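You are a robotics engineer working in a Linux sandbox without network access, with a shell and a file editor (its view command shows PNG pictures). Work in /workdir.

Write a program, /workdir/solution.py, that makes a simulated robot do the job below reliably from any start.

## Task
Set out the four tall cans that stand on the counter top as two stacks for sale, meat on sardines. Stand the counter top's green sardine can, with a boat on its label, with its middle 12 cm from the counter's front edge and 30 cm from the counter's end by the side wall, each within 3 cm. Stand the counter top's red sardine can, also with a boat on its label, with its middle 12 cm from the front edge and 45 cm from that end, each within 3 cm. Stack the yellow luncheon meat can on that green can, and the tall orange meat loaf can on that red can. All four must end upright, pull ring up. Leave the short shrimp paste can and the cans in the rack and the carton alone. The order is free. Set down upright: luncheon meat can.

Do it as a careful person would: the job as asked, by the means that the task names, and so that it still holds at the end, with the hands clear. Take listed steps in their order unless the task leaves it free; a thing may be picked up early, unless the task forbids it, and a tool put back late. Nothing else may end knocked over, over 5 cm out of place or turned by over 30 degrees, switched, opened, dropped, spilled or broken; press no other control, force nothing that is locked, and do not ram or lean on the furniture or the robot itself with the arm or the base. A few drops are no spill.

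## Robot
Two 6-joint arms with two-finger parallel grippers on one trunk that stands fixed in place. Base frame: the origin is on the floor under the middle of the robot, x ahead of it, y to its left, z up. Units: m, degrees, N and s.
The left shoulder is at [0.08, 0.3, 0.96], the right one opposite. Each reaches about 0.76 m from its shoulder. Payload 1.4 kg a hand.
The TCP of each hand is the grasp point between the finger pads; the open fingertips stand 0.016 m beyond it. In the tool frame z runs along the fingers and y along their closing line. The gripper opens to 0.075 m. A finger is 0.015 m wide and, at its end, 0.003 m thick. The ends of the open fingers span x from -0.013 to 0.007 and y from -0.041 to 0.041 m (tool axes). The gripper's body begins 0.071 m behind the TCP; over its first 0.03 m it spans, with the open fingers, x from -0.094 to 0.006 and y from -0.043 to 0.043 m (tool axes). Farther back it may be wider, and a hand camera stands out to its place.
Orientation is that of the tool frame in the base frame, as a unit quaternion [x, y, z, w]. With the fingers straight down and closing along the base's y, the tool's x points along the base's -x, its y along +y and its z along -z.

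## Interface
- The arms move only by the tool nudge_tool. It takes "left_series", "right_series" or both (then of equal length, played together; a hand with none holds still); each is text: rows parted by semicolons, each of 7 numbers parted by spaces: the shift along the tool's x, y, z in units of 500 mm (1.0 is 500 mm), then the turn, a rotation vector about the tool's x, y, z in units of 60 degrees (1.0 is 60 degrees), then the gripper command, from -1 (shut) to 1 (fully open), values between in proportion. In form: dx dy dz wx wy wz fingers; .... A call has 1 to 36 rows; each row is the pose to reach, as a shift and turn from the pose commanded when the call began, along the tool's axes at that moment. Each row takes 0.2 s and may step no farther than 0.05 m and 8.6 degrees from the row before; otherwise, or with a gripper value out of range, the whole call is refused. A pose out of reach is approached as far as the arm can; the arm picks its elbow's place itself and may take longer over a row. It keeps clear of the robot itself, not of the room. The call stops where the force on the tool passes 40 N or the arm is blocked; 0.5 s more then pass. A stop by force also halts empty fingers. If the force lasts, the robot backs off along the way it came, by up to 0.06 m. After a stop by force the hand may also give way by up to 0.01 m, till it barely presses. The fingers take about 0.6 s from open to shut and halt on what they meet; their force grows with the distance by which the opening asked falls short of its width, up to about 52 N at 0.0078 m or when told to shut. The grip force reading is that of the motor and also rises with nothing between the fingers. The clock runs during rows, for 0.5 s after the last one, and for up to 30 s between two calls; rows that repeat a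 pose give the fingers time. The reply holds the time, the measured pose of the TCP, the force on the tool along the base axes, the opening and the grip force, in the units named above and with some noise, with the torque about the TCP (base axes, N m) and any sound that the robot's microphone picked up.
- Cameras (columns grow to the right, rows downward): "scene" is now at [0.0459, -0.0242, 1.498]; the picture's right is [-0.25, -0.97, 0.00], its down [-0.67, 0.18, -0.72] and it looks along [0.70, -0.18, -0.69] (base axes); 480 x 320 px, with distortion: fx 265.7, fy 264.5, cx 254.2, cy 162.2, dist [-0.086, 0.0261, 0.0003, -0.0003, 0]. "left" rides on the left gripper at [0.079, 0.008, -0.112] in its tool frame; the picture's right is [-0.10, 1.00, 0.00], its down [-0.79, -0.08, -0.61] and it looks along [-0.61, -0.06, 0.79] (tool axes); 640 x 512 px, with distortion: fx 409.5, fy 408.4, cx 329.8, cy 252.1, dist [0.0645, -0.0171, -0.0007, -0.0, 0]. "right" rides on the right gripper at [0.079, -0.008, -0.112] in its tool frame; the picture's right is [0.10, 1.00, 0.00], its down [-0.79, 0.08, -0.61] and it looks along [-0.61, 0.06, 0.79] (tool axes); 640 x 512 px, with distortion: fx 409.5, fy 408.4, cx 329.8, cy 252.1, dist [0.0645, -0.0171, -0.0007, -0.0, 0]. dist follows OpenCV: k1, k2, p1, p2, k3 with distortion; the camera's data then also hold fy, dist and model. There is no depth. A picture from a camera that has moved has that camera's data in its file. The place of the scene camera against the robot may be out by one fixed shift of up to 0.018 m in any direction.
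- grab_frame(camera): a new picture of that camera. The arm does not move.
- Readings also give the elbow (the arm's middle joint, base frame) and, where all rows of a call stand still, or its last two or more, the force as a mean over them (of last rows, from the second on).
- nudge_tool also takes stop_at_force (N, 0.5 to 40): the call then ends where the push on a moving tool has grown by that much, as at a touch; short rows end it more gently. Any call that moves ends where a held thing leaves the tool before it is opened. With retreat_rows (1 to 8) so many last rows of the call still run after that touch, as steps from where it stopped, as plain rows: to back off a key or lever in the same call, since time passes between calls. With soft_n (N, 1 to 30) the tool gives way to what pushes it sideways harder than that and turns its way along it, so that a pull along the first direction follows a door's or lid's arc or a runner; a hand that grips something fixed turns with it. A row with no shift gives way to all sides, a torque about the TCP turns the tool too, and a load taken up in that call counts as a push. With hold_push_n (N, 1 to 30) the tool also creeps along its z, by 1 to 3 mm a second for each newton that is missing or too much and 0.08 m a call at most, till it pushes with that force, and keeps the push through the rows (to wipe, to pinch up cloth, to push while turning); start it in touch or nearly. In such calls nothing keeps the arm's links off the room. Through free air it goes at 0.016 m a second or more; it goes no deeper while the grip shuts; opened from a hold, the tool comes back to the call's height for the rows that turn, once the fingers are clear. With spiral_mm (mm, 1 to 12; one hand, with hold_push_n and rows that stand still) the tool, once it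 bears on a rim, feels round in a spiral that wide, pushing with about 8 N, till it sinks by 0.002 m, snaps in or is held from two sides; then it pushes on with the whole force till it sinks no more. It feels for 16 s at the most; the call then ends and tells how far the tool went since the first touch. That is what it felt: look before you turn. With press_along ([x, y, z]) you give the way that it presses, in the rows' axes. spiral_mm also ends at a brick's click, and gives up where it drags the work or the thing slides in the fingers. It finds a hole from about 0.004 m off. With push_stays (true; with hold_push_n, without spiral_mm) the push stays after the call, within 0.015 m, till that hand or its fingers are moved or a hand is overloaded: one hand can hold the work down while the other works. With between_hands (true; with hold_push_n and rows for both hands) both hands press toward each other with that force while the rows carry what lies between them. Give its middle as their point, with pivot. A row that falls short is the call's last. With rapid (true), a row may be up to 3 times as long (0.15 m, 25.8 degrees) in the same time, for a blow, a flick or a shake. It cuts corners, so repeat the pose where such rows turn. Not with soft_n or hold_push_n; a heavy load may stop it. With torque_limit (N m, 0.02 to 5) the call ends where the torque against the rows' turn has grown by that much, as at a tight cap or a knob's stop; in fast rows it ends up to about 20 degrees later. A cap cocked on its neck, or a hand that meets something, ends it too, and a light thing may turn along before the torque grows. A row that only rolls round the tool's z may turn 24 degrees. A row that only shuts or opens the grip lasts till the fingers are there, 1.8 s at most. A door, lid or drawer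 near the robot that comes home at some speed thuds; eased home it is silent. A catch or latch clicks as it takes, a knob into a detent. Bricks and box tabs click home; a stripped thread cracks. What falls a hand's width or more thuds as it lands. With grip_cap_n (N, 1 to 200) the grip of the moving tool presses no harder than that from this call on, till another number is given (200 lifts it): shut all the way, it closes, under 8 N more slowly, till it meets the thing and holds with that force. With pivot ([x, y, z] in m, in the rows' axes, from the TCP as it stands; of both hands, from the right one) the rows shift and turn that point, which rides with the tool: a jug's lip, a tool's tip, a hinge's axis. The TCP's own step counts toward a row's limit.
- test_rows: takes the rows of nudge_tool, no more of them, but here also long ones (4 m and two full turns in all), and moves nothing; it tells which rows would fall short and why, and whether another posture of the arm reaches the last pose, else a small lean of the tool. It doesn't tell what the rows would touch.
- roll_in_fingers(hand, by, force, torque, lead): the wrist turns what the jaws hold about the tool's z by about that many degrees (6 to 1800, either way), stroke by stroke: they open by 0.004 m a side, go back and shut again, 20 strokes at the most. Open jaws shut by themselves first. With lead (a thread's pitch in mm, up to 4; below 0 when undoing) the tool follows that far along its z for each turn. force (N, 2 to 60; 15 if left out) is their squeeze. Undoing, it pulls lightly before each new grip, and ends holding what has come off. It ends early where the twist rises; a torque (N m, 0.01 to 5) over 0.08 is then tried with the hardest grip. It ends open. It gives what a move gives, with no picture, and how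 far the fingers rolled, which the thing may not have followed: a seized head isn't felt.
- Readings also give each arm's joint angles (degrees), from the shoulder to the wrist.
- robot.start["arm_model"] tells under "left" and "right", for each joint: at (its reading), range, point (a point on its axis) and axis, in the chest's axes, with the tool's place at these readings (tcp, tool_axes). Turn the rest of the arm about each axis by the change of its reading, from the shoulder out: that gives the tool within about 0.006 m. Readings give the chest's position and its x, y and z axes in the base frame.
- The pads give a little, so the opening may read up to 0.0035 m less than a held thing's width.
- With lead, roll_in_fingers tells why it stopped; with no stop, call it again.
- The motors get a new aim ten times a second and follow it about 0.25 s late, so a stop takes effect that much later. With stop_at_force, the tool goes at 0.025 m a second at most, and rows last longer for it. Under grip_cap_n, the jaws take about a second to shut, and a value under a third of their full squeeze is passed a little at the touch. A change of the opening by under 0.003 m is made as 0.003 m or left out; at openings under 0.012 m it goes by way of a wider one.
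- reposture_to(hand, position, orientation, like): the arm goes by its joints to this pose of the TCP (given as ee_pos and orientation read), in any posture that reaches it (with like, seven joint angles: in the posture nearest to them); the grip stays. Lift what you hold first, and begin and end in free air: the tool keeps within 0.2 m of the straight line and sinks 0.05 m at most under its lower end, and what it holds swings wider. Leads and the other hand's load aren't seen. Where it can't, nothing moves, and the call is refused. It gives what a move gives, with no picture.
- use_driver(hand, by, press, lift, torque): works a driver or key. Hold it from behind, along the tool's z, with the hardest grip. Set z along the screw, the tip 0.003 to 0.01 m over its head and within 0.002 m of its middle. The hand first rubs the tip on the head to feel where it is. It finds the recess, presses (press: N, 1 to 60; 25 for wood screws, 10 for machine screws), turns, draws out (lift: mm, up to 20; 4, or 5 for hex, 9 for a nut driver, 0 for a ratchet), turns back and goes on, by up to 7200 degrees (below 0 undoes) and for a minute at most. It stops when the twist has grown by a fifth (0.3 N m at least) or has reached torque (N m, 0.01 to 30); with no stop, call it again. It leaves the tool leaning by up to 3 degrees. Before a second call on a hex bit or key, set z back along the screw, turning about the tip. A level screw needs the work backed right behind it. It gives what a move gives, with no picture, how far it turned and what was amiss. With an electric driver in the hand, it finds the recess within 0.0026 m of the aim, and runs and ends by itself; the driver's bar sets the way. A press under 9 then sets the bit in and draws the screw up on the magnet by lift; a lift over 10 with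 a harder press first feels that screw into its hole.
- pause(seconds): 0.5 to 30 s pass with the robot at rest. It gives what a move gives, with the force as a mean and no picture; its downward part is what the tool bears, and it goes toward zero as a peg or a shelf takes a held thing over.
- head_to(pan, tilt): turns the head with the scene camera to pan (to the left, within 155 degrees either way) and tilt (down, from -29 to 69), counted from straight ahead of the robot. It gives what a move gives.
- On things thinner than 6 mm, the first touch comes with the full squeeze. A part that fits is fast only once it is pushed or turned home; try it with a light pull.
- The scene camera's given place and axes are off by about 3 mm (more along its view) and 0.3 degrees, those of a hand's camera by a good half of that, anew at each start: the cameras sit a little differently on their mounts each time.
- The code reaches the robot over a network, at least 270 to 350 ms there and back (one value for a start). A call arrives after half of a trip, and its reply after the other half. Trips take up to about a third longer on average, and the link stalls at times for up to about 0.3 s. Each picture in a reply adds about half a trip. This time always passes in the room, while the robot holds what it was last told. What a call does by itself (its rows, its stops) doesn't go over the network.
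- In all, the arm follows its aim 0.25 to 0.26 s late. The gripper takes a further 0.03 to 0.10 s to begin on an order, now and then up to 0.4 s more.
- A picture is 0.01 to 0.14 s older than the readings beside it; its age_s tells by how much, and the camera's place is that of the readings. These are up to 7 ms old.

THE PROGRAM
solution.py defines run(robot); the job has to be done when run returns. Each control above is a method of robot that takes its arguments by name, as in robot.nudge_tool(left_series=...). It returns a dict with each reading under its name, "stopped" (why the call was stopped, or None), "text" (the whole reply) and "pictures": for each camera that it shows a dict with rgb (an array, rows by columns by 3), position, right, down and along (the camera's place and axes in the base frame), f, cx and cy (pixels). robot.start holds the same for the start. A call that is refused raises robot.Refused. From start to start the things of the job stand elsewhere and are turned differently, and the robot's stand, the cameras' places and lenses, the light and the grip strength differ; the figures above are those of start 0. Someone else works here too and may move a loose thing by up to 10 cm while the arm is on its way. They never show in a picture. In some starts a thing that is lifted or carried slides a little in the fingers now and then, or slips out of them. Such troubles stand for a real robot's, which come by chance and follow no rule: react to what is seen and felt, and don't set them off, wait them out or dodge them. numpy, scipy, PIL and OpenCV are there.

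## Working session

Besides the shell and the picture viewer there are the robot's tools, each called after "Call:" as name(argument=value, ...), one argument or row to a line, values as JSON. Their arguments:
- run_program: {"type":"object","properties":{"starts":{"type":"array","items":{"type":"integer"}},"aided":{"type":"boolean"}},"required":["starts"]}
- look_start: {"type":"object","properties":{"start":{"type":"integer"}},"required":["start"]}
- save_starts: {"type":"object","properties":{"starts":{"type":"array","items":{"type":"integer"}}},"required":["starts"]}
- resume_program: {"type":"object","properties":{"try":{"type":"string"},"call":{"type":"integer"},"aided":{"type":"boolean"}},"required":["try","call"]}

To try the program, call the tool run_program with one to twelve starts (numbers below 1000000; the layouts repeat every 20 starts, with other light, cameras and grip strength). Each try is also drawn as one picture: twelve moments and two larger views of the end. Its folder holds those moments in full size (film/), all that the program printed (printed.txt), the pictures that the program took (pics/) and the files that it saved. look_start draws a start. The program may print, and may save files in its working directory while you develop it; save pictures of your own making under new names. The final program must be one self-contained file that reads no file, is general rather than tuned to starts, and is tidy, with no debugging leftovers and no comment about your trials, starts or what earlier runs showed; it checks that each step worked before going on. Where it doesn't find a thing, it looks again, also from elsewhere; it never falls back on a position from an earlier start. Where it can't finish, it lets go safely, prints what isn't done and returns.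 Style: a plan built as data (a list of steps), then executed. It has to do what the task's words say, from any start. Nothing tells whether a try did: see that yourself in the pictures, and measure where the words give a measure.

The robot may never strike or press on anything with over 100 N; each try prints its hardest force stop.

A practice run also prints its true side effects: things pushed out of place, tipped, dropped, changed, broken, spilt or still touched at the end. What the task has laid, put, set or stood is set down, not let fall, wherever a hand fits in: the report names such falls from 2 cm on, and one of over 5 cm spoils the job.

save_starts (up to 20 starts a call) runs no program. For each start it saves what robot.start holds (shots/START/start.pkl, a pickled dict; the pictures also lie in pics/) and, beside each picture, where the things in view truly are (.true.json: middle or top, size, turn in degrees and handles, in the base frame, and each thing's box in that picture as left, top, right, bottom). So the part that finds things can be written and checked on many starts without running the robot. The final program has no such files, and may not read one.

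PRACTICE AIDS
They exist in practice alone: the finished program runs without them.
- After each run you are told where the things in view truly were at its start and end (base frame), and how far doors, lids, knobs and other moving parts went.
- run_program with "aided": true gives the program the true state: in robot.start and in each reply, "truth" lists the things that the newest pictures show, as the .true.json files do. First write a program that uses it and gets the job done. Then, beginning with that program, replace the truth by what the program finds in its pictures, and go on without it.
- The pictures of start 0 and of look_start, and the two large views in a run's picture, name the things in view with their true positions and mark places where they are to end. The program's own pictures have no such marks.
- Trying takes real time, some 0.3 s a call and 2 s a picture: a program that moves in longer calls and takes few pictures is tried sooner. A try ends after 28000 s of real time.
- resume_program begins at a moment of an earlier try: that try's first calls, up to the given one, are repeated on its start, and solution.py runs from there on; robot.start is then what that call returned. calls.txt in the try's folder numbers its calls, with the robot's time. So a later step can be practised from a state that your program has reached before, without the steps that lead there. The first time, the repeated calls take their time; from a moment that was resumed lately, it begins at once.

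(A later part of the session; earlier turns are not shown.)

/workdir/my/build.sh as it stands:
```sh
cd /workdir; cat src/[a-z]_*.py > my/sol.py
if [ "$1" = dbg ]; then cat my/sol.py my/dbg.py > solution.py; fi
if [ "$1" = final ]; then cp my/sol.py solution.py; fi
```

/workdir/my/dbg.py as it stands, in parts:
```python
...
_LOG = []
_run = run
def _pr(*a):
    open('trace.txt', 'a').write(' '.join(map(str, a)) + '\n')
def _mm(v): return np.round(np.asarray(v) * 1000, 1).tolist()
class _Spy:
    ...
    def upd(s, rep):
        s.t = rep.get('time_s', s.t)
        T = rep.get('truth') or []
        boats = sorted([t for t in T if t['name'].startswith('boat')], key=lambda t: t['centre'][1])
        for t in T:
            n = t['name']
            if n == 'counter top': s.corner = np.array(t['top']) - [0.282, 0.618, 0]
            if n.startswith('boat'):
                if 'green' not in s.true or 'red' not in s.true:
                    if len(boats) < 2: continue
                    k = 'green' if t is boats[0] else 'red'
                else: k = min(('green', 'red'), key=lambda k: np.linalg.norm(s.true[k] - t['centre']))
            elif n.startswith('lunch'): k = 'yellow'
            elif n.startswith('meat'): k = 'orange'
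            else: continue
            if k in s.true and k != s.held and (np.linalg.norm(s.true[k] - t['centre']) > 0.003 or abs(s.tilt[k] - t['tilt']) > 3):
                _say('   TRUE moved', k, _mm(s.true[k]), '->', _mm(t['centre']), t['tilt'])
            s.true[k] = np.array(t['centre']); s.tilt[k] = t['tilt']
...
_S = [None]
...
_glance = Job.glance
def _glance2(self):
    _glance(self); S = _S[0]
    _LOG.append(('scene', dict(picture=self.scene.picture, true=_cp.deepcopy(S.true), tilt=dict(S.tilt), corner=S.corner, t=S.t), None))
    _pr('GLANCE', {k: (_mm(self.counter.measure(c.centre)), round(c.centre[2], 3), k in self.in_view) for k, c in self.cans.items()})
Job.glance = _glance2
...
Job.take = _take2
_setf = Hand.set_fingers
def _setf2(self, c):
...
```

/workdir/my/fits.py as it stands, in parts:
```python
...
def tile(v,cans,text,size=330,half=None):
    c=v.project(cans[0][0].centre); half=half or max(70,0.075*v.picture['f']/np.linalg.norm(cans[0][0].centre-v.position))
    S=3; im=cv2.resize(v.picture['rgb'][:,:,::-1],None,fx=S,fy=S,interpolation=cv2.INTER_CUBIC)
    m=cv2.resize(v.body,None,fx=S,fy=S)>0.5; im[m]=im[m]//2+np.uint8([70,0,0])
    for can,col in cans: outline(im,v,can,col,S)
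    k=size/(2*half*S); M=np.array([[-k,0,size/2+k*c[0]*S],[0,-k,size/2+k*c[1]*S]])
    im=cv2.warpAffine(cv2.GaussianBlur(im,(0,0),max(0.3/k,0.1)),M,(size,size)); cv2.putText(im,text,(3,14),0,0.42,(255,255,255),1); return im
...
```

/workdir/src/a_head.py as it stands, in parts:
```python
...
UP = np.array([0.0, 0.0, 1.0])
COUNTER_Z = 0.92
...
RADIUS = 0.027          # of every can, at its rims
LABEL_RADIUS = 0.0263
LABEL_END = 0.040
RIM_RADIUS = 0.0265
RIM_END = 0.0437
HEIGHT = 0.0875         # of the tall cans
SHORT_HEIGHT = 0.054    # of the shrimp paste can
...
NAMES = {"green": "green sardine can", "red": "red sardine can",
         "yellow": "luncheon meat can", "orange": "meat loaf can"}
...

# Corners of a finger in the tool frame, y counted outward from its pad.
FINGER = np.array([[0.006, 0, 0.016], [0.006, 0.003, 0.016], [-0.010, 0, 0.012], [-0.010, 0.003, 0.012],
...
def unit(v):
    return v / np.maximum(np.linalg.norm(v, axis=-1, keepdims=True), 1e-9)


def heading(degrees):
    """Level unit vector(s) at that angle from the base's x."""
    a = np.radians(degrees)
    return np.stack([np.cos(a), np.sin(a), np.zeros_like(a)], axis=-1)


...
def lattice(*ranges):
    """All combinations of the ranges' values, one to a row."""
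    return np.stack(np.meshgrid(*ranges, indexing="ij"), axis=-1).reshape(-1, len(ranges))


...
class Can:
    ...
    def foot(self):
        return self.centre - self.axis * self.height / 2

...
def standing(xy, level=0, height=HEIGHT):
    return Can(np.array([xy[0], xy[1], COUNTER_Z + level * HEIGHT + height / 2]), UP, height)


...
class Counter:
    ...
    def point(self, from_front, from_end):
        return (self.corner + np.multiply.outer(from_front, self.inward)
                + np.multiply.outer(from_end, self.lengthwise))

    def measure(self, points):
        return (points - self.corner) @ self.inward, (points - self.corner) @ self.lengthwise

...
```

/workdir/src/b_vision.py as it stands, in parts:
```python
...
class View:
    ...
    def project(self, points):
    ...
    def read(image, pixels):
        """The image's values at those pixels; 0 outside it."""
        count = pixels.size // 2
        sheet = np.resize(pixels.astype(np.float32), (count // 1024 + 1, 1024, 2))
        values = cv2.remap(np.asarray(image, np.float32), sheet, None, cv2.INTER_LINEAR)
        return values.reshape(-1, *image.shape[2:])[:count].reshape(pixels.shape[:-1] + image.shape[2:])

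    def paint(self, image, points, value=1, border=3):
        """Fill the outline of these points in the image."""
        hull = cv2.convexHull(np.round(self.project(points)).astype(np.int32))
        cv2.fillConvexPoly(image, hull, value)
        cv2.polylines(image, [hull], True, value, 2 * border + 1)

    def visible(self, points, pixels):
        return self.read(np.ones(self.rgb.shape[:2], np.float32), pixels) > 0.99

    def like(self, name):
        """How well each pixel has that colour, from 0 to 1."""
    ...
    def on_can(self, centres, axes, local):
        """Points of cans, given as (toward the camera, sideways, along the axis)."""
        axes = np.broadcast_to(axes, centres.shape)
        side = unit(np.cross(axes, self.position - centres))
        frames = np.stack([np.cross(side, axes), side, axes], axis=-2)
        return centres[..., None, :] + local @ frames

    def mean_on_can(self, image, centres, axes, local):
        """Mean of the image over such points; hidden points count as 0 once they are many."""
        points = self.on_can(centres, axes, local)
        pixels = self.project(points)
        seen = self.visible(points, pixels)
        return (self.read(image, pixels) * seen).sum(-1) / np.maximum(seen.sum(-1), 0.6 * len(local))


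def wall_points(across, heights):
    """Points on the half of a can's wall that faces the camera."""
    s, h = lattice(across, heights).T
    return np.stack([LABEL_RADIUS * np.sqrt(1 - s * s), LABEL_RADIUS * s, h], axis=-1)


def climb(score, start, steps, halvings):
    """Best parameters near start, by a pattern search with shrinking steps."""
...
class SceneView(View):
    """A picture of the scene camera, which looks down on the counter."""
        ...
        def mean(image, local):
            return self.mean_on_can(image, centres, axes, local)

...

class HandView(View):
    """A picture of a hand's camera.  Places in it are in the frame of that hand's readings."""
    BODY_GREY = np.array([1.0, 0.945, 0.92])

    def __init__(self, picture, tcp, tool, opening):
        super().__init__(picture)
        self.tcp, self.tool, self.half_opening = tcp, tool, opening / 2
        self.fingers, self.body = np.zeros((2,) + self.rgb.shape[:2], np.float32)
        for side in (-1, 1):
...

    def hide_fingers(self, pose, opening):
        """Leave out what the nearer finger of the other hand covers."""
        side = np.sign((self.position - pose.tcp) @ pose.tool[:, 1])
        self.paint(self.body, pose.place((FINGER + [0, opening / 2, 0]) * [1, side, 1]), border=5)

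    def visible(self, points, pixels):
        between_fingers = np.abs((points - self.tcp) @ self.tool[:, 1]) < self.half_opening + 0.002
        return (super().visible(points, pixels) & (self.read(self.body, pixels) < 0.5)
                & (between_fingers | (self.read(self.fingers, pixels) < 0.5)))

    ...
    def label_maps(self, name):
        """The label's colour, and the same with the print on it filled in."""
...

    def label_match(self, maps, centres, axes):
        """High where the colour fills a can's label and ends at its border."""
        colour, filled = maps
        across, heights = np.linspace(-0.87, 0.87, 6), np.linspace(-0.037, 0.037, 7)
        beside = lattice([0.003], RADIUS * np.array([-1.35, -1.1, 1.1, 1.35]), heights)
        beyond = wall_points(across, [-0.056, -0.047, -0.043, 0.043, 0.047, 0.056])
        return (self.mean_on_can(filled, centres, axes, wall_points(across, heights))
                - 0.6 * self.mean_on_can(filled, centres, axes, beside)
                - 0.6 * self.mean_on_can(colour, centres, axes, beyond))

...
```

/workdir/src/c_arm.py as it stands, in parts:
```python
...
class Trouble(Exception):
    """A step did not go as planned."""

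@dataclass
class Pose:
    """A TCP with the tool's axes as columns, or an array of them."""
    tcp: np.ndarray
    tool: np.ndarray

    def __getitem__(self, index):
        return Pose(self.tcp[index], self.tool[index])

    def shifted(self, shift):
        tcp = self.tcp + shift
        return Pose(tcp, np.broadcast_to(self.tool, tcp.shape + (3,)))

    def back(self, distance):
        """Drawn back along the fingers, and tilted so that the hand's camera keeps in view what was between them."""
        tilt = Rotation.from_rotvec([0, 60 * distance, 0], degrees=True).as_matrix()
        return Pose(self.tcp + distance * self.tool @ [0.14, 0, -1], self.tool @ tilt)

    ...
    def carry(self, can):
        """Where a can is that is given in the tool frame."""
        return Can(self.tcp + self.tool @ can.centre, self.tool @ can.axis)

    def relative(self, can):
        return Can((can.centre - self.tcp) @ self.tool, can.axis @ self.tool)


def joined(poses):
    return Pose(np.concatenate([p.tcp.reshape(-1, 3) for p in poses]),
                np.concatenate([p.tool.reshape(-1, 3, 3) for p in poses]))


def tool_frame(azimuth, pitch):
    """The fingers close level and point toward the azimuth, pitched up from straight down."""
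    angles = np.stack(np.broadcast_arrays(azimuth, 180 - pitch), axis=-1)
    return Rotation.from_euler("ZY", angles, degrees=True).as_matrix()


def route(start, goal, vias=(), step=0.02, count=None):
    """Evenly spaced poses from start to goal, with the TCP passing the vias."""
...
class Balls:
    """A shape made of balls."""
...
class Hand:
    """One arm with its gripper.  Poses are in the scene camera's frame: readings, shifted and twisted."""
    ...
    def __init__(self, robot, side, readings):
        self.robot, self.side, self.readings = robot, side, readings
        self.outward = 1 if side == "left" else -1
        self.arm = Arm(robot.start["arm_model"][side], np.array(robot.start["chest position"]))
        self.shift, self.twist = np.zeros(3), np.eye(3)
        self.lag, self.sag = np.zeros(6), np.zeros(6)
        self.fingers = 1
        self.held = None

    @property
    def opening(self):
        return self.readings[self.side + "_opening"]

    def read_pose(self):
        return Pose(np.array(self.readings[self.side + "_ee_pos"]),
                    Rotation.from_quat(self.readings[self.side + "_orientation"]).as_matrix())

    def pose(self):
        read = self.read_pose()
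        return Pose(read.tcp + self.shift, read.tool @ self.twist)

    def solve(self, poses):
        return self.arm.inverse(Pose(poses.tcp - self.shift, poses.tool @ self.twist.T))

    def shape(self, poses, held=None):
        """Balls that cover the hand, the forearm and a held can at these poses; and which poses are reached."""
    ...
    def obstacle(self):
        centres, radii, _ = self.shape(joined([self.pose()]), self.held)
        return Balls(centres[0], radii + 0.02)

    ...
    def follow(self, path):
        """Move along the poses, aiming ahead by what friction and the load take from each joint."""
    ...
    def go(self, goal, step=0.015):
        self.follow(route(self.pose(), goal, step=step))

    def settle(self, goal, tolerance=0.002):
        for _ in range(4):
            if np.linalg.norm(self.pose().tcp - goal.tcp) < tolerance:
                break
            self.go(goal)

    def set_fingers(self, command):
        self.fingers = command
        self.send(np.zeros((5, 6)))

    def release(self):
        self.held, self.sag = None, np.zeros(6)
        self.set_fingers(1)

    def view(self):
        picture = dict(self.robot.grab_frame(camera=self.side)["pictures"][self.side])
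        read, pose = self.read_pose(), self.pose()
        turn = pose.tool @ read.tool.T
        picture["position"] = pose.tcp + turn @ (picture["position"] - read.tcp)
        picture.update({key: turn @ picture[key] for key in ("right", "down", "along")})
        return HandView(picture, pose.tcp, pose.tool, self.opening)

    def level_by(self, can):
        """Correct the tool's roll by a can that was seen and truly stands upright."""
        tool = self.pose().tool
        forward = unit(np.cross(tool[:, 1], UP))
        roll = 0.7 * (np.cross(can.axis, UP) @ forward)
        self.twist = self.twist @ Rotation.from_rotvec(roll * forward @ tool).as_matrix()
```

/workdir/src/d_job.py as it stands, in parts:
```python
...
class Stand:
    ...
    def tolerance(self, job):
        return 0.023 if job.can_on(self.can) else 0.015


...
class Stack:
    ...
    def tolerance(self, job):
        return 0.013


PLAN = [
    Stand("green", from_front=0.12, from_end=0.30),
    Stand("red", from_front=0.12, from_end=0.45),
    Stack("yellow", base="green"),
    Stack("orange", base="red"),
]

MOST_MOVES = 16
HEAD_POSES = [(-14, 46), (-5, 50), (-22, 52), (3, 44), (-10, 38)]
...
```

View /workdir/my/a.png

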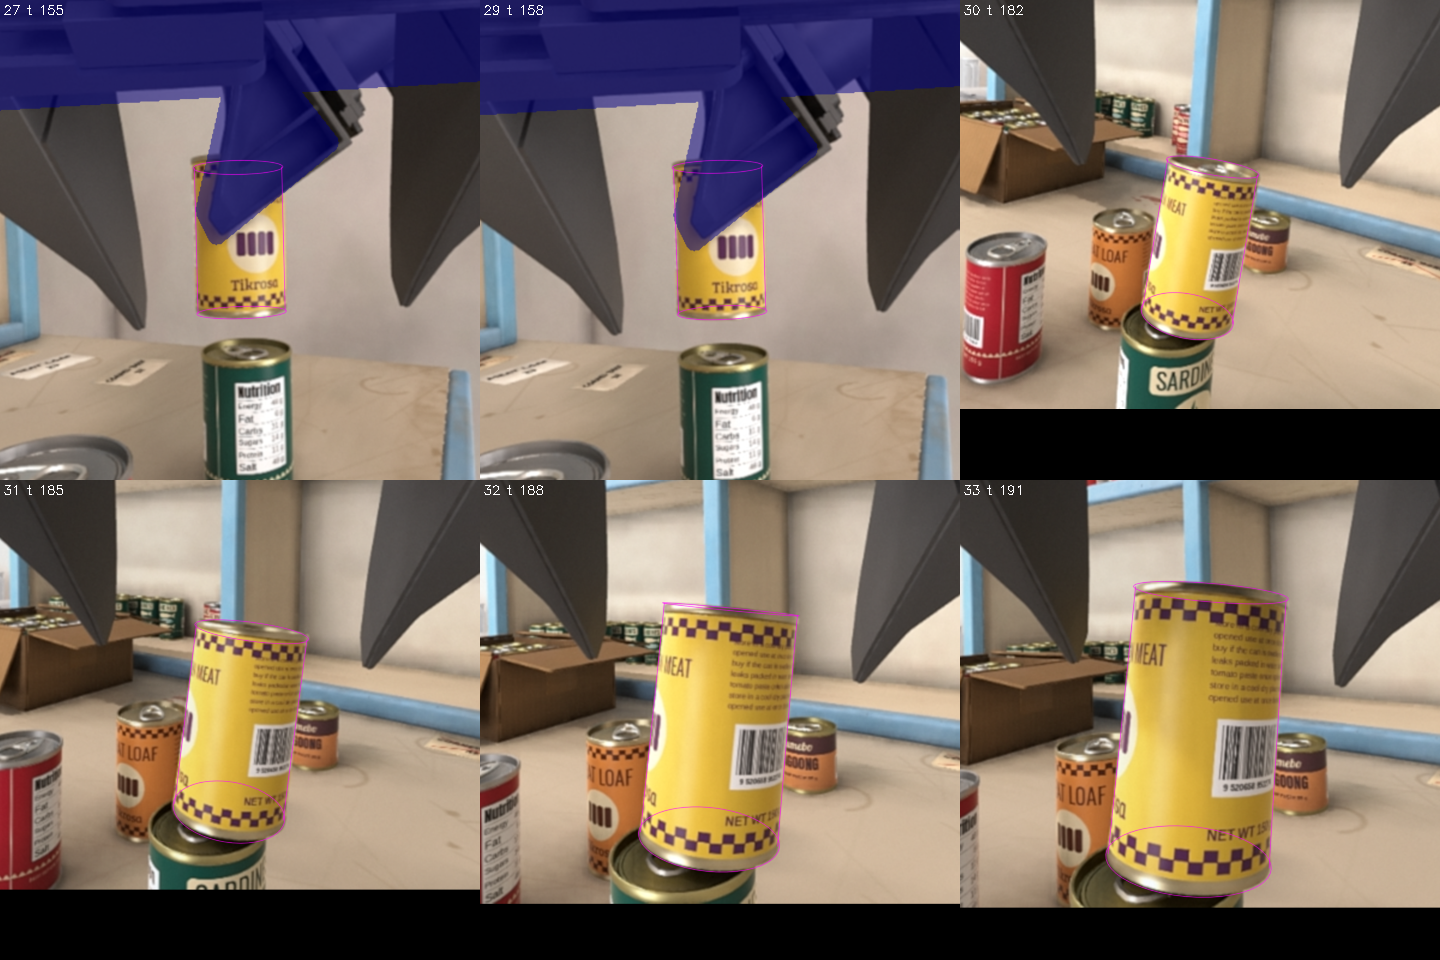

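```bash
cd /workdir; mkdir -p old; cp -r src old/src1; python - <<'E'
p='src/b_vision.py'; s=open(p).read()
a=s.index("    def hide_fingers(self"); b=s.index("    def visible(self, points, pixels):\n        between")
s=s[:a]+'''    def hide(self, can):
        """Leave out what that can covers."""
        rims = np.c_[RADIUS * heading(np.arange(0, 720, 15))[:, :2], np.repeat([-RIM_END, RIM_END], 24)]
        self.paint(self.body, self.on_can(can.centre, can.axis, rims), border=2)

'''+s[b:]
a=s.index("    def label_match(self")
s=s[:a]+'''    def label_match(self, maps, centres, axes, part=WHOLE):
        """High where the colour fills that part of a can's label and ends at its border."""
        colour, filled = maps
        across, heights = np.linspace(-0.87, 0.87, 6), np.linspace(*part.span, 7)
        beside = lattice([0.003], RADIUS * np.array([-1.35, -1.1, 1.1, 1.35]), heights)
        beyond = wall_points(across, np.outer(part.ends, [0.043, 0.047, 0.056]).ravel())
        return (self.mean_on_can(filled, centres, axes, wall_points(across, heights))
                - 0.6 * self.mean_on_can(filled, centres, axes, beside)
                - 0.6 * self.mean_on_can(colour, centres, axes, beyond))

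    def edge_match(self, tensor, centres, axes, part):
        """Mean edge strength along a can's two sides, its label's ends and its rims."""
        count = 14
        sight = self.position - centres
        height = (sight * axes).sum(-1)[:, None]
        grazing = np.arccos(np.clip(LABEL_RADIUS / np.linalg.norm(np.cross(axes, sight), axis=-1), 0, 1))[:, None]
        arc, ones = np.radians(np.linspace(-62, 62, count)), np.ones((len(centres), count))
        curves = [(side * grazing, LABEL_RADIUS, np.linspace(*part.span, count)) for side in (-1, 1)]
        for end in part.ends:
            curves.append((arc, LABEL_RADIUS, end * LABEL_END))
            curves.append((arc + np.pi * (part == WHOLE) * (end * height > HEIGHT / 2), RIM_RADIUS, end * RIM_END))
        local = np.stack([np.stack([r * np.cos(a) * ones, r * np.sin(a) * ones, h * ones], axis=-1)
                          for a, r, h in curves], axis=1)
        points = self.on_can(centres, axes, local.reshape(len(centres), -1, 3)).reshape(local.shape)
        pixels = self.project(points)
        tu, tv = np.moveaxis(unit(np.gradient(pixels, axis=-2)), -1, 0)
        uu, uv, vv = np.moveaxis(self.read(tensor, pixels), -1, 0)
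        crossing = np.sqrt(np.maximum(tv * tv * uu - 2 * tu * tv * uv + tu * tu * vv, 0))
        running = np.sqrt(np.maximum(tu * tu * uu + 2 * tu * tv * uv + tv * tv * vv, 0))
        strength = (crossing - running) / (crossing + running + 0.2)
        strength = np.where(self.visible(points, pixels), strength, 0.2).mean(-1)
        return 0.54 * strength[:, :2].mean(-1) + 0.46 * strength[:, 2:].mean(-1)

    def fit(self, name, expected, shifts, swings, doubts, part=WHOLE):
        """Best pose of a can that may be off by three shifts (depth first) and two swings, each within its doubt."""
        maps, doubts, middle = self.label_maps(name), np.array(doubts), np.mean(part.span)
        distance = np.linalg.norm(expected.centre - self.position)
        pixel = distance / self.picture["f"]

        def poses(p):
            axes = Rotation.from_rotvec(p[:, 3:] @ swings, degrees=True).apply(expected.axis)
            return expected.centre + p[:, :3] @ shifts + middle * (expected.axis - axes), axes, part

        def surprise(p):
            return 0.008 * ((p / doubts) ** 2).sum(-1)

        def by_colour(p):
            return self.label_match(maps, *poses(p)) - surprise(p)

        def by_edges(tensor):
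            return lambda p: self.edge_match(tensor, *poses(p)) + 0.3 * self.label_match(maps, *poses(p)) - surprise(p)

        def grid(spans, steps):
            return lattice(*[step * np.arange(-round(span / step), round(span / step) + 1)
                             for span, step in zip(spans, steps)])

        trials = grid(3 * doubts * [0, 1, 1, 0.7, 0], (1, 0.003, 0.003, 7, 1))
        around = grid(np.minimum(2.5 * doubts, (0.04, 0.006, 0.008, 4, 0)),
                      (0.025 * distance, 2 * pixel, 2 * pixel, 2, 1))
        trials = np.vstack([around, around + trials[np.argmax(by_colour(trials))]])
        values = by_edges(self.coarse_edges)(trials)
        steps = np.array([0.008 * distance, pixel, pixel, 0.8, 2])
        results = []
        for _ in range(4):
            start = trials[np.argmax(values)]
            values[(np.abs(trials - start)[:, :3] < (0.03 * distance, 0.003, 0.002)).all(-1)] = -1
            start, _ = climb(by_edges(self.coarse_edges), start, steps, 1)
            results.append(climb(by_edges(self.fine_edges), start, steps / 2, 3))
        best = poses(max(results, key=lambda result: result[1])[0][None])
        label, edges = self.label_match(maps, *best)[0], self.edge_match(self.fine_edges, *best)[0]
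        self.last = Can(best[0][0], best[1][0]), label, edges
        return Can(best[0][0], best[1][0]) if label > 0.25 and edges + 0.3 * label > 0.33 else None

    def shows(self, name, can):
        """Whether that can is still about there."""
        centres = can.centre + lattice(*[[-0.004, 0, 0.004]] * 3)
        return self.label_match(self.label_maps(name), centres, can.axis).max() > 0.3

    def locate(self, name, expected, doubt, part=WHOLE, swing=3):
        """The can of that colour, if it is where it is expected or a few times that doubt away."""
        along = unit(expected.centre + np.mean(part.span) * expected.axis - self.position)
        side = unit(np.cross(expected.axis, along))
        return self.fit(name, expected, np.array([along, side, np.cross(along, side)]), np.array([along, side]),
                        (0.7 * doubt, doubt, doubt, swing, 0.8 * swing), part)

    def locate_held(self, name, expected):
        """The can between the shut fingers, where it mostly slides and swings in their plane."""
        closing = self.tool[:, 1]
        centre = expected.centre - closing * ((expected.centre - self.tcp) @ closing)
        axis = unit(expected.axis - closing * (expected.axis @ closing))
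        along = unit(np.cross(closing, np.cross(centre - self.position, closing)))
        return self.fit(name, Can(centre, axis), np.array([along, closing, np.cross(along, closing)]),
                        np.array([closing, along]), (0.005, 0.0015, 0.015, 9, 2))

    def search(self, name, counter):
        """The can anywhere on the counter, standing or lying, or None."""
        maps = self.label_maps(name)
        amount = cv2.GaussianBlur(maps[1], (0, 0), 8)
        spots = counter.point(*lattice(np.arange(0, 0.53, 0.008), np.arange(0, 0.80, 0.008)).T)
        guesses = []
        for axis, z in [(UP, HEIGHT / 2), (UP, 1.5 * HEIGHT)] + [(heading(a), RADIUS) for a in range(0, 180, 20)]:
            centres = spots[np.argsort(-self.read(amount, self.project(spots + z * UP)))[:500]] + z * UP
            match = self.label_match(maps, centres, axis)
            guesses.append((match.max(), Can(centres[np.argmax(match)], axis)))
        for match, guess in sorted(guesses, key=lambda guess: -guess[0])[:3]:
            seen = match > 0.3 and self.locate(name, guess, 0.025, swing=5)
            if seen and abs(seen.centre[2] - guess.centre[2]) < 0.035:
                return resting(seen)
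        return None
'''
s=s.replace('''class HandView(View):''','''@dataclass
class Part:
    """The part of a can that a camera sees: a span of the label along its axis, and which ends."""
    span: tuple
    ends: tuple


WHOLE, TOP, FOOT = Part((-0.0375, 0.0375), (-1, 1)), Part((0.020, 0.039), (1,)), Part((-0.039, -0.005), (-1,))


class HandView(View):''')
open(p,'w').write(s)

p='src/a_head.py'; s=open(p).read()
s=s.replace('''@dataclass
class Counter:''','''def resting(can):
    """The nearest way for a can to stand or lie still."""
    if abs(can.axis[2]) > 0.7:
        return standing(can.centre, level=int(can.centre[2] > COUNTER_Z + HEIGHT))
    return Can(np.r_[can.centre[:2], COUNTER_Z + RADIUS], unit(can.axis * [1, 1, 0]))


def apart(a, b):
    return np.linalg.norm(a.centre - b.centre)


@dataclass
class Counter:''')
open(p,'w').write(s)

p='src/c_arm.py'; s=open(p).read()
a=s.index("    def settle(self"); b=s.index("    def set_fingers")
s=s[:a]+'''    def settle(self, goal, tolerance=0.002):
        """Make up for what the hand is off the goal, unless something holds it back."""
        before = np.inf
        for _ in range(4):
            off = np.linalg.norm(self.pose().tcp - goal.tcp)
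            if off < tolerance or off > max(0.009, 0.9 * before):
                break
            before = off
            self.go(goal)

    def lower(self, resting):
        """Go down in small steps, until what the can stands on keeps the hand from following."""
        for gap in np.arange(min(0.012, self.pose().tcp[2] - resting.tcp[2] - 0.004), -0.028, -0.004):
            aim, before = resting.shifted(gap * UP), self.pose().tcp[2]
            self.go(aim)
            if self.pose().tcp[2] > max(aim.tcp[2] + 0.0055, before - 0.0025):
                return
        raise Trouble("the can met nothing to stand on")

'''+s[b:]
a=s.index("    def level_by(self")
s=s[:a]+'''    def correct(self, seen, can):
        """Correct the hand's place and its roll about the line of sight, by a can that was seen and is known."""
        pose = self.pose()
        sight = pose.tool @ CAMERA_AXIS
        roll = 0.7 * (np.cross(seen.axis, can.axis) @ sight)
        self.twist = self.twist @ Rotation.from_rotvec(roll * CAMERA_AXIS).as_matrix()
        self.shift = self.shift + can.centre - self.pose().carry(pose.relative(seen)).centre
'''
s=s.replace('''        self.shift, self.twist = np.zeros(3), np.eye(3)
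''','''        self.shift, self.twist = np.zeros(3), np.eye(3)
        self.proven_shift = self.shift
''')
s=s.replace('''    def read_pose(self):''','''    @property
    def grips(self):
        return self.held is not None and abs(self.opening - 2 * RADIUS) < 0.007

    def read_pose(self):''')
open(p,'w').write(s)
p='src/a_head.py'; s=open(p).read()
s=s.replace('''# Corners of a finger''','''CAMERA_AXIS = np.array([-0.61, 0.0, 0.79])     # where a hand's camera looks, in the tool frame
# Corners of a finger''')
open(p,'w').write(s)

p='src/d_job.py'; s=open(p).read()
s=s[:s.index("MOST_MOVES = 16")].replace("return 0.013","return 0.0105")+'''MOST_MOVES, MOST_TRIES = 20, 8      # in all, and for one step
HEAD_POSES = [(-14, 46), (-5, 50), (-22, 52), (3, 44), (-10, 38)]
LOOKOUTS = [(0.30, 30), (0.10, 5)]  # how far out a hand goes to look for a can, and how far it turns inward
LEAST_MATCH = {"green": 0.6, "red": 0.78, "yellow": 0.7, "orange": 0.9}
GRIPS = [(55, 0.007), (45, 0.005), (62, 0.017), (68, 0.025)]    # pitch, height over the can's middle
LOOKS = [0.16, 0.11, 0.07, 0.04]    # how far back along the fingers the hand looks on its way to a can
HOVER = 0.024                       # a can is carried this high over where it stands
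CLOSE = 0.006                       # and lined up with the can under it at this height
AMPLE_ROOM, LEAST_ROOM = 0.022, 0.004


def grip_at(pitch, height, depth=0.004):
    """A can in the tool frame, as the fingers take it at that pitch and height."""
    return Pose(np.array([depth, 0, height]), tool_frame(0, pitch)).relative(Can(np.zeros(3), UP))


def holding(grip, can, turn):
    """The pose(s) of a hand that has the can in that grip, turned about the can's axis."""
    def frame(closing, axis):
        return np.stack([np.cross(closing, axis), closing, np.broadcast_to(axis, closing.shape)], axis=-1)

    left = np.array([0.0, 1, 0])
    turned = Rotation.from_rotvec(np.multiply.outer(turn, can.axis), degrees=True)
    closing = turned.apply(left if can.upright else np.cross(UP, can.axis))
    tool = frame(closing, can.axis) @ frame(left, unit(grip.axis * [1, 0, 1])).T
    return Pose(can.centre - tool @ grip.centre, tool)


class Job:
    def __init__(self, robot):
        self.robot = robot
        readings = dict(robot.start)
        self.hands = [Hand(robot, side, readings) for side in ("left", "right")]
        self.counter = self.scene = None
        self.cans = {}          # where each can was last seen or set down
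        self.found = set()      # those that a camera saw in the last survey
        self.rough = set()      # those whose place only a hand's camera has told
        self.carried = None

    # ---- finding things

    def look_at_scene(self):
        self.scene = SceneView(self.robot.grab_frame(camera="scene")["pictures"]["scene"])

    def find_counter(self):
        """Turn the head until two pictures agree on the counter's corner."""
        earlier = []
        for pan, tilt in HEAD_POSES:
            self.robot.head_to(pan=pan, tilt=tilt)
            self.look_at_scene()
            counter = self.scene.find_counter()
            if counter and any(np.linalg.norm(counter.corner - corner) < 0.015 for corner in earlier):
                self.counter = counter
                return
            earlier += [counter.corner] if counter else []
        raise Trouble("the counter's corner was not found")

    def glance(self, names, least_change=0.0):
        """Note where the scene camera sees these cans now, and tell which of them it sees."""
        self.look_at_scene()
        seen = set()
        for name in names:
            ranked = []
            for can, quality in self.scene.search(self.scene.like(name), self.counter):
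                supported = can.foot[2] < COUNTER_Z + HEIGHT / 2 or any(
                    apart(can, standing(self.cans[other].centre, level=1)) < RADIUS for other in self.cans.keys() - {name})
                unmoved = name in self.cans and apart(can, self.cans[name]) < 0.015
                quality += 0.12 * unmoved - 0.05 * (not can.upright)
                if supported and quality > LEAST_MATCH[name]:
                    ranked.append((quality, can))
            if ranked:
                can = max(ranked, key=lambda match: match[0])[1]
                if name not in self.cans or apart(can, self.cans[name]) >= least_change:
                    self.cans[name] = can
                    self.rough.discard(name)
                seen.add(name)
        return seen

    def find_short_can(self):
        """The shrimp paste can has the colour of the meat loaf can, and is only to be kept clear of."""
        colour = self.scene.like("orange")
        self.scene.paint(colour, self.cans["orange"].centre + lattice(*[[-0.03, 0.03]] * 2, [-0.045, 0.045]), 0)
        can, quality = self.scene.search(colour, self.counter, SHORT_HEIGHT, (-0.024, 0.006))[0]
        if quality > 0.9:
            self.cans["short"] = can

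    def missing(self):
        return [name for name in NAMES if name not in self.found]

    def look_with_hand(self, hand, outward, turn):
        self.travel(hand, Pose(np.array([0.30, outward * hand.outward, 1.15]), tool_frame(-turn * hand.outward, 38)))
        view = hand.view()
        for name in self.missing():
            can = view.search(name, self.counter)
            if can:
                self.found.add(name)
                if name not in self.cans or apart(can, self.cans[name]) > 0.035:
                    self.cans[name] = can
                    self.rough.add(name)
        self.travel(hand, self.park_pose(hand))

    def survey(self):
        """Find the cans; look for a hidden one again, and then with the hands."""
        self.found = self.glance(NAMES)
        if "orange" in self.found:
            self.find_short_can()
        if self.missing():
            self.found |= self.glance(self.missing())
        for outward, turn in LOOKOUTS:
            for hand in self.hands:
                if self.missing():
                    self.look_with_hand(hand, outward, turn)

    def can_on(self, name):
        above = standing(self.cans[name].centre, level=1)
        return next((other for other, can in self.cans.items() if other != name and apart(can, above) < RADIUS), None)

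    def holds(self, step):
        if not {step.can, step.base or step.can} <= self.found:
            return False
        can = self.cans[step.can]
        return can.upright and apart(can, step.goal(self)) < step.tolerance(self)

    # ---- planning

    def other(self, hand):
        return self.hands[1 - self.hands.index(hand)]

    def obstacles(self, hand, without=()):
        return [self.counter, self.other(hand).obstacle(),
                *(can for name, can in self.cans.items() if name not in without)]

    @staticmethod
    def room(hand, poses, obstacles, held=None):
        """The hand's least distance from the obstacles at each pose; -1 out of reach."""
        centres, radii, reached = hand.shape(poses, held)
        gaps = np.min([(thing.distance(centres) - radii).min(-1) for thing in obstacles], axis=0)
        return np.where(reached, gaps, -1)

    def stance(self, hand, grip, can, obstacles):
        """Merit and turn of the best way for a hand to come to a can and leave it; no merit without room."""
        turns = np.arange(-75, 76, 7.5)
        poses = holding(grip, can, turns)
        lane = [poses.back(distance) for distance in (0, 0.02, 0.04, 0.07, 0.11, 0.16)] + [poses.shifted(HOVER * UP)]
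        room = self.room(hand, joined(lane), obstacles).reshape(len(lane), -1).min(0)
        stretched = ~hand.solve(poses.shifted(0.03 * heading(turns)))[1]
        merit = np.minimum(room, AMPLE_ROOM) - 0.008 * stretched - 0.00008 * np.abs(turns + 30 * hand.outward)
        merit[room < LEAST_ROOM] = -np.inf
        return merit.max(), turns[np.argmax(merit)]

    def crowded(self, goal, without=()):
        return any(apart(can, goal) < 2 * RADIUS + 0.015 for name, can in self.cans.items() if name not in without)

    def plan_move(self, name, goal, without=()):
        """The best hand, grip and turn to take a can to the goal, or None."""
        options = []
        for hand in self.hands:
            obstacles = self.obstacles(hand, {name, *without})
            for pitch, height in GRIPS:
                grip = grip_at(pitch, height)
                taking, turn = self.stance(hand, grip, self.cans[name], obstacles)
                leaving, _ = self.stance(hand, grip, goal, obstacles)
                nearness = 0.01 * hand.outward * (self.cans[name].centre[1] + goal.centre[1])
                options.append((taking + leaving + nearness - 0.0003 * abs(pitch - 55), hand, grip, turn))
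        merit, *move = max(options, key=lambda option: option[0])
        return move if np.isfinite(merit) and not self.crowded(goal, {name, *without}) else None

    def free_spot(self, near):
        """A bare place on the counter near that point, away from the cans and from where they are to stand."""
        spots = self.counter.point(*lattice(np.arange(0.07, 0.24, 0.02), np.arange(0.12, 0.62, 0.02)).T)
        taken = [can.centre for can in self.cans.values()] + [step.goal(self).centre for step in PLAN if not step.base]
        space = cdist(spots[:, :2], np.array(taken)[:, :2]).min(-1)
        patches = self.scene.project(spots[:, None] + RADIUS * heading(np.arange(0, 360, 30)))
        merit = (np.minimum(space, 0.13) - 0.1 * np.linalg.norm(spots - near, axis=-1)
                 + 0.05 * self.scene.read(self.scene.bare, patches).mean(-1))
        return standing(spots[np.argmax(merit)])

    def roomiest(self, hand, paths, count):
        """Which of so many joined paths is short and has room to spare; a held can stays low where it can."""
        room = self.room(hand, paths, self.obstacles(hand), hand.held).reshape(count, -1)[:, 1:]
        tcps = paths.tcp.reshape(count, -1, 3)
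        toll = (1 + 40 * np.maximum(1 - room / AMPLE_ROOM, 0) ** 2
                + 8 * bool(hand.held) * (tcps[:, 1:, 2] - tcps[..., 2].min()))
        best = np.argmin(toll.mean(-1) * np.linalg.norm(np.diff(tcps, axis=1), axis=-1).sum(-1))
        return best, room[best].min() >= min(0, room[best, 0])

    def travel(self, hand, goal):
        start = hand.pose()
        ends = np.array([start.tcp, goal.tcp])
        low, high = np.sort(ends[:, 2])
        ways = [[]] + [np.c_[ends[:, :2], [z, z]] for z in (low, high, high + 0.05, high + 0.10, high + 0.15)]
        ways += [np.c_[[ends[:, :2].mean(0) + offset] * 2, ends[:, 2]]
                 for offset in lattice(*[np.linspace(-0.12, 0.12, 7)] * 2)]
        best, clear = self.roomiest(hand, joined([route(start, goal, vias, count=30) for vias in ways]), len(ways))
        if not clear:
            raise Trouble(f"the {hand.side} hand has no clear way")
        hand.follow(route(start, goal, ways[best], step=0.018 if hand.held else 0.028))

    def back_off(self, hand):
        """Leave a can that stands between the fingers, backward or upward."""
        pose = hand.pose()
        ways = [route(pose, end, count=9) for end in (pose.back(0.11), pose.shifted(0.11 * UP))]
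        hand.follow(ways[self.roomiest(hand, joined(ways), len(ways))[0]])

    # ---- handling

    def sight(self, hand, name, doubt):
        """Find the can with the hand's camera, and correct the hand's place by it."""
        can = self.cans[name]
        seen = hand.view().locate(name, can, doubt)
        if seen is None:
            del self.cans[name]
            raise Trouble(f"the {hand.side} hand's camera does not see the {NAMES[name]}")
        if name in self.rough:
            can = self.cans[name] = resting(seen)
        elif apart(seen, can) > 0.016:
            self.glance([name], 0.008)
            if self.cans[name] is not can or apart(seen, can) > 3.5 * doubt:
                raise Trouble(f"the {NAMES[name]} has moved")
        hand.correct(seen, can)

    def check_grip(self, hand):
        """Make sure that the can is between the fingers, and see how it sits there."""
        if not hand.grips:
            raise Trouble(f"the {NAMES[self.carried]} is not in the fingers")
        pose, view = hand.pose(), hand.view()
        seen = view.locate_held(self.carried, pose.carry(hand.held))
        if seen is None:
            raise Trouble(f"the {NAMES[self.carried]} is not seen in the fingers")
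        hand.held = pose.relative(seen)
        return view

    def take(self, hand, name, grip, turn):
        def target():
            return holding(grip, self.cans[name], turn)

        self.travel(hand, target().back(LOOKS[0]))
        self.sight(hand, name, 0.016)
        for distance in LOOKS[1:]:
            hand.go(target().back(distance))
            self.sight(hand, name, 0.006)
        hand.settle(target().back(LOOKS[-1]), 0.004)
        hand.go(target(), step=0.012)
        hand.settle(target(), 0.004)
        if not hand.view().shows(name, self.cans[name]):
            raise Trouble(f"the {NAMES[name]} has moved")
        hand.set_fingers(-1)
        can, self.carried = self.cans.pop(name), name
        hand.held = hand.pose().relative(can)
        self.check_grip(hand)
        hand.shift = hand.proven_shift = hand.shift + can.centre - hand.pose().carry(hand.held).centre
        self.glance(NAMES.keys() - {name}, 0.015)
        lifted = hand.pose().shifted(HOVER * UP)
        hand.go(lifted, step=0.008)
        hand.settle(lifted, 0.006)

    def watching_post(self, watcher, base, hovering, holder_azimuth):
        """A pose from which the free hand's camera sees the stack, well aside of the other hand."""
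        stack = self.cans[base].centre
        azimuths = np.arange(-80, 81, 5.0)
        poses = Pose(stack - 0.13 * heading(azimuths) + 0.085 * UP, tool_frame(azimuths, 52))
        centres, radii, _ = self.other(watcher).shape(joined([hovering.back(d) for d in (0, 0.06, 0.12)]))
        holder = Balls(centres.reshape(-1, 3), np.tile(radii, len(centres)))
        room = self.room(watcher, poses, [*self.obstacles(watcher), holder])
        sight_lines = np.linspace(stack, stack - 0.27 * heading(azimuths), 20)
        clear = np.min([can.distance(sight_lines).min(0) for name, can in self.cans.items() if name != base], axis=0)
        aside = watcher.outward * (holder_azimuth - azimuths)
        merit = np.minimum(room, 0.04) + np.minimum(clear, 0.04) - 0.0003 * np.abs(aside - 70)
        if room.max() < 0.015:
            raise Trouble(f"the {watcher.side} hand has no place to watch from")
        return poses[np.argmax(np.where(room < 0.015, -np.inf, merit))]

    def misplacement(self, hand, base):
        """How far the held can is from where the hand takes it to be, judged against the can under it."""
        own, under, findings = self.check_grip(hand), self.cans[base], []
        believed = hand.pose().carry(hand.held)
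        own.hide(believed)
        seen = own.locate(base, under, 0.005, TOP, swing=1.5)
        if seen:
            findings.append((under.top - seen.top, unit(seen.top - own.position)))
        view = self.other(hand).view()
        seen_under = view.locate(base, under, 0.016)
        if seen_under:
            lean = Rotation.from_rotvec(np.cross(under.axis, seen_under.axis))
            expected = Can(seen_under.top + lean.apply(believed.centre - under.top), lean.apply(believed.axis))
            seen = view.locate(self.carried, expected, 0.005, FOOT, swing=2)
            if seen:
                findings.append((seen.foot - expected.foot, unit(seen.foot - view.position)))
        if not findings:
            raise Trouble(f"the {NAMES[self.carried]} is not seen over the {NAMES[base]}")
        weights = [np.eye(3) - 0.95 * np.outer(sight, sight) for _, sight in findings]
        return np.linalg.solve(0.03 * np.eye(3) + sum(weights), sum(w @ error for w, (error, _) in zip(weights, findings)))

    def stack(self, hand, base, turn):
        """Line the held can up with the base until it stands rim on rim; a few millimetres off, it would lean."""
        goal, height = standing(self.cans[base].centre, level=1), HOVER
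        for attempt in range(9):
            hand.shift = hand.shift + self.misplacement(hand, base)
            off = np.linalg.norm((hand.pose().carry(hand.held).foot - goal.foot)[:2])
            if height == 0 and off < 0.0035 + 0.0004 * attempt:
                return
            height = 0 if height == CLOSE and off < 0.003 + 0.0004 * attempt else CLOSE
            if height:
                hand.settle(holding(hand.held, goal, turn).shifted(height * UP))
            else:
                hand.lower(holding(hand.held, goal, turn))
        raise Trouble(f"the {NAMES[self.carried]} could not be lined up with the {NAMES[base]}")

    def let_go(self, hand):
        if hand.held:
            self.cans[self.carried] = resting(hand.pose().carry(hand.held))
        hand.release()
        self.back_off(hand)

    def put(self, hand, goal, base=None):
        merit, turn = self.stance(hand, hand.held, goal, self.obstacles(hand))
        if self.crowded(goal) or base and apart(goal, standing(self.cans[base].centre, level=1)) > 0.01:
            raise Trouble("things have moved where the can is to go")
        if base:
            hovering = holding(hand.held, goal, turn).shifted(HOVER * UP)
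            self.travel(self.other(hand), self.watching_post(self.other(hand), base, hovering, turn))
        self.check_grip(hand)
        self.travel(hand, holding(hand.held, goal, turn).shifted(HOVER * UP))
        if base:
            self.stack(hand, base, turn)
        else:
            self.check_grip(hand)
            hand.lower(holding(hand.held, goal, turn))
        self.let_go(hand)

    def move(self, name, goal, base=None):
        """Take a can to the goal; or, if another can hinders that, take that one aside."""
        if not self.cans[name].upright:
            raise Trouble(f"the {NAMES[name]} lies on its side")
        rider = self.can_on(name)
        move = None if rider else self.plan_move(name, goal)
        if move is None:
            others = sorted(NAMES.keys() & self.cans.keys() - {name, base}, key=lambda other: apart(self.cans[other], goal))
            name = rider or next((other for other in others if self.plan_move(name, goal, {other})), None)
            if name is None:
                raise Trouble("no hand gets to the can")
            name = self.can_on(name) or name
            goal, base = self.free_spot(self.cans[name].centre), None
            move = self.plan_move(name, goal)
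            if move is None:
                raise Trouble(f"the {NAMES[name]} is in the way")
        hand, grip, turn = move
        self.take(hand, name, grip, turn)
        self.put(hand, goal, base)

    # ---- before and after a move

    @staticmethod
    def park_pose(hand):
        return Pose(np.array([0.30, 0.34 * hand.outward, 1.12]), tool_frame(-5 * hand.outward, 55))

    def raise_hands(self):
        for hand in self.hands:
            start = hand.pose()
            if start.tcp[2] < 0.98:
                hand.go(start.shifted((1.0 - start.tcp[2]) * UP), step=0.025)
            hand.go(self.park_pose(hand), step=0.02)

    def abandon(self, hand):
        """Set the held can down where it is, or at a free spot if there is no room under it."""
        can = hand.pose().carry(hand.held)
        goal = standing(can.centre)
        if self.crowded(goal) or self.counter.measure(goal.centre)[0] < 0.05:
            goal = self.free_spot(can.centre)
            _, turn = self.stance(hand, hand.held, goal, self.obstacles(hand))
            hand.go(hand.pose().shifted(0.015 * UP))
            self.travel(hand, holding(hand.held, goal, turn).shifted(HOVER * UP))
        hand.lower(hand.pose().shifted(goal.centre - hand.pose().carry(hand.held).centre))

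    def park(self, hand):
        """Let go of what the hand still holds, and clear the counter."""
        if hand.grips:
            self.attempt("set the can down again", self.abandon, hand)
        if hand.fingers < 0:
            self.let_go(hand)
        elif any(can.distance(hand.pose().tcp) < 0.04 for can in self.cans.values()):
            self.back_off(hand)
        if np.linalg.norm(hand.pose().tcp - self.park_pose(hand).tcp) > 0.06:
            self.travel(hand, self.park_pose(hand))
        hand.shift = hand.proven_shift

    def attempt(self, purpose, action, *arguments):
        """Whether the action went through."""
        try:
            action(*arguments)
            return True
        except (Trouble, self.robot.Refused) as trouble:
            print(f"Could not {purpose}: {trouble}.")
            return False

    def withdraw(self):
        """Park both hands; the one that has no can goes first, to make room."""
        for hand in sorted(self.hands, key=lambda hand: hand.fingers < 0):
            any(self.attempt(f"park the {hand.side} hand", self.park, hand) for _ in range(3))

    def execute(self, plan, left):
        """Do the steps until all of them hold; left keeps those that do not."""
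        self.raise_hands()
        self.find_counter()
        tried = []
        while True:
            self.attempt("look everywhere", self.survey)
            left[:] = [step for step in plan if not self.holds(step)]
            waiting = [step.can for step in left]
            ready = [step for step in left
                     if step.can in self.cans and step.base not in waiting and tried.count(step) < MOST_TRIES]
            if not ready or len(tried) == MOST_MOVES:
                return
            step = ready[0]
            tried.append(step)
            self.attempt(step, self.move, step.can, step.goal(self), step.base)
            self.withdraw()


def run(robot):
    job, left = Job(robot), list(PLAN)
    job.attempt("go on", job.execute, PLAN, left)
    for step in left:
        print(f"Not done: {step}.")
    if not left:
        print("Both stacks stand.")
'''
open(p,'w').write(s)

p='my/dbg.py'; s=open(p).read()
s=s.replace("_run = run\n","_run = run\nMOST_MOVES = 8\n")
s=s.replace('''def _glance2(self):
    _glance(self); S = _S[0]
    _LOG.append(('scene', dict(picture=self.scene.picture,''','''def _glance2(self, names, least=0.0):
    before = dict(self.cans); seen = _glance(self, names, least); S = _S[0]
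    _LOG.append(('scene', dict(names=list(names), least=least, counter=(self.counter.corner, self.counter.inward, self.counter.lengthwise), before={k: (c.centre, c.axis) for k, c in before.items()}, picture=self.scene.picture,''')
s=s.replace('''    _pr('GLANCE', {k: (_mm(self.counter.measure(c.centre)), round(c.centre[2], 3), k in self.in_view) for k, c in self.cans.items()})''','''    _pr('GLANCE', least, 'unseen', set(names) - seen, {k: (_mm(self.counter.measure(c.centre)), int(1000 * c.centre[2])) for k, c in self.cans.items() if c is not before.get(k)})
    return seen''')
s=s.replace("args=a,","args=a[:3], part=(a[3].span, a[3].ends) if len(a) > 3 else None,")
s=s.replace('''                else: k = min(('green', 'red'), key=lambda k: np.linalg.norm(s.true[k] - t['centre']))''','''                else:
                    k = min(('green', 'red'), key=lambda k: np.linalg.norm(s.true[k] - t['centre']))
                    if s.held in ('green', 'red') and np.linalg.norm(s.true[k] - t['centre']) > 0.004: k = s.held''')
s=s.replace('''_setf = Hand''','''_mis = Job.misplacement
def _mis2(self, hand, base):
    e = _mis(self, hand, base); S = _S[0]; c = hand.pose().carry(hand.held); u = self.cans[base]
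    if S.true: _pr('  MIS', _mm(e), 'foot off', _mm(c.foot + e - u.top), 'centre off', _mm(c.centre + e - u.top - UP * HEIGHT / 2), 'true', _mm(S.true[self.carried] - S.true[base] - UP * HEIGHT), S.tilt[self.carried])
    else: _pr('  MIS', _mm(e), 'foot off', _mm(c.foot + e - u.top))
    return e
Job.misplacement = _mis2
_att = Job.attempt
def _att2(self, purpose, action, *a):
    def act(*a):
        try: action(*a)
        except Trouble as t: _pr('TROUBLE', purpose, t); raise
    return _att(self, purpose, act, *a)
Job.attempt = _att2
_setf = Hand''')
open(p,'w').write(s)
E
sh my/build.sh dbg; python my/t_plan.py
```

```text
 0 [0.7 0.2]| r p55 az  30 22 ->  30 22| l p55 az -60 14 -> -30 22| r p55 az  45 12 ->  30 22| l p55 az -68  3 -> -30 22 2.4s
 1 [0.6 0.3]| r p55 az  30 22 ->  30 22| l p55 az -30 22 -> -30 22| r p55 az  68 15 ->  30 22| l p45 az -38  7 -> -30 22 2.4s
 2 [0.6 0.2]| r p55 az  30 22 ->  30 22| l p55 az -30 22 -> -30 22| r p45 az  45 19 ->  30 22| l p55 az -75  6 -> -30 22 2.5s
 3 [0.6 0.3]| r p55 az  30 22 ->  30 22| l p55 az -30 22 -> -30 22| r p55 az  75 14 ->  30 22| l p55 az -68 19 -> -30 22 2.2s
 4 [0.6 0.2]| r p55 az  30 22 ->  30 22| l p55 az -30 22 -> -30 22| r p45 az  52 20 ->  30 22| l p55 az -60 20 -> -30 22 2.4s
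 5 [0.6 0.2]| r p55 az  30 22 ->  30 22| l p55 az -30 22 -> -30 22| r p45 az  45 12 ->  30 22| l p62 az -75  8 -> -30 22 2.4s
 6 [0.7 0.3]| r p55 az  30 22 ->  30 22| l p55 az -30 22 -> -30 22| r p62 az  45 13 ->  30 22| l p55 az -52 20 -> -30 22 2.6s
 7 [0.6 0.2]| r p55 az  30 22 ->  30 22| l p55 az -30 22 -> -30 22| r p55 az  68 19 ->  30 22| l p55 az -75  8 -> -30 22 2.4s
 8 [0.6 0.2]| r p55 az  38 21 ->  30 22| l p55 az -30 22 -> -30 22| r p55 az  68 14 ->  30 22| l p55 az -68 19 -> -30 22 2.3s
 9 [0.6 0.2]| r p55 az  30 22 ->  30 22| l p55 az -30 22 -> -30 22| r p55 az  68 19 ->  30 22| l p55 az -68 14 -> -30 22 2.4s
10 [0.6 0.3]| r p55 az  30 22 ->  30 22| l p55 az -30 22 -> -30 22| r p55 az  75 14 ->  30 22| l p55 az -68 16 -> -30 22 2.3s
11 [0.6 0.2]| r p55 az  30 22 ->  30 22| l p55 az -30 22 -> -30 22| r p55 az  75  9 ->  30 22| l p55 az -68 19 -> -30 22 2.3s
12 [0.6 0.3]| r p55 az  30 22 ->  30 22| l p55 az -30 22 -> -30 22| r p55 az  68 16 ->  30 22| l p45 az -45 18 -> -30 22 2.4s
13 [0.6 0.2]| r p55 az  30 22 ->  30 22| l p55 az -30 22 -> -30 22| r p45 az  45 15 ->  30 22| l p55 az -75 13 -> -30 22 2.4s
14 [0.6 0.2]| r p55 az  30 22 ->  30 22| l p55 az -30 22 -> -30 22| r p55 az  68 17 ->  30 22| l p45 az -38  6 -> -30 22 2.4s
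15 [0.6 0.2]| r p55 az  30 22 ->  30 22| l p55 az -30 22 -> -30 22| r p55 az  52 20 ->  30 22| l p55 az -52 20 -> -30 22 2.2s
16 [0.7 0.2]| r p55 az  30 22 ->  30 22| l p55 az -38 21 -> -30 22| r p62 az  68 12 ->  30 22| l p68 az -75  4 -> -30 22 2.1s
17 [0.6 0.3]| r p55 az  38 21 ->  30 22| l p55 az -30 22 -> -30 22| r p55 az  75 11 ->  30 22| l p55 az -68  9 -> -30 22 2.1s
18 [0.6 0.2]| r p55 az  30 22 ->  30 22| l p55 az -30 22 -> -30 22| r p45 az  45 10 ->  30 22| l p55 az -60 20 -> -30 22 2.2s
19 [0.6 0.2]| r p55 az  45 21 ->  30 22| l p55 az -30 22 -> -30 22| r p55 az  52 20 ->  30 22| l p55 az -52 20 -> -30 22 2.1s
```

```bash
cd /workdir; python - <<'E'
p='src/d_job.py'; s=open(p).read()
s=s.replace('''        if self.crowded(goal) or base and apart(goal, standing(self.cans[base].centre, level=1)) > 0.01:
            raise Trouble("things have moved where the can is to go")''','''        if base and apart(goal, standing(self.cans[base].centre, level=1)) > 0.01:
            raise Trouble(f"the {NAMES[base]} has moved")
        if self.crowded(goal) or not np.isfinite(merit):
            raise Trouble("there is no room where the can is to go")''')
open(p,'w').write(s)
E
sh my/build.sh dbg
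```

```text
(no output)
```

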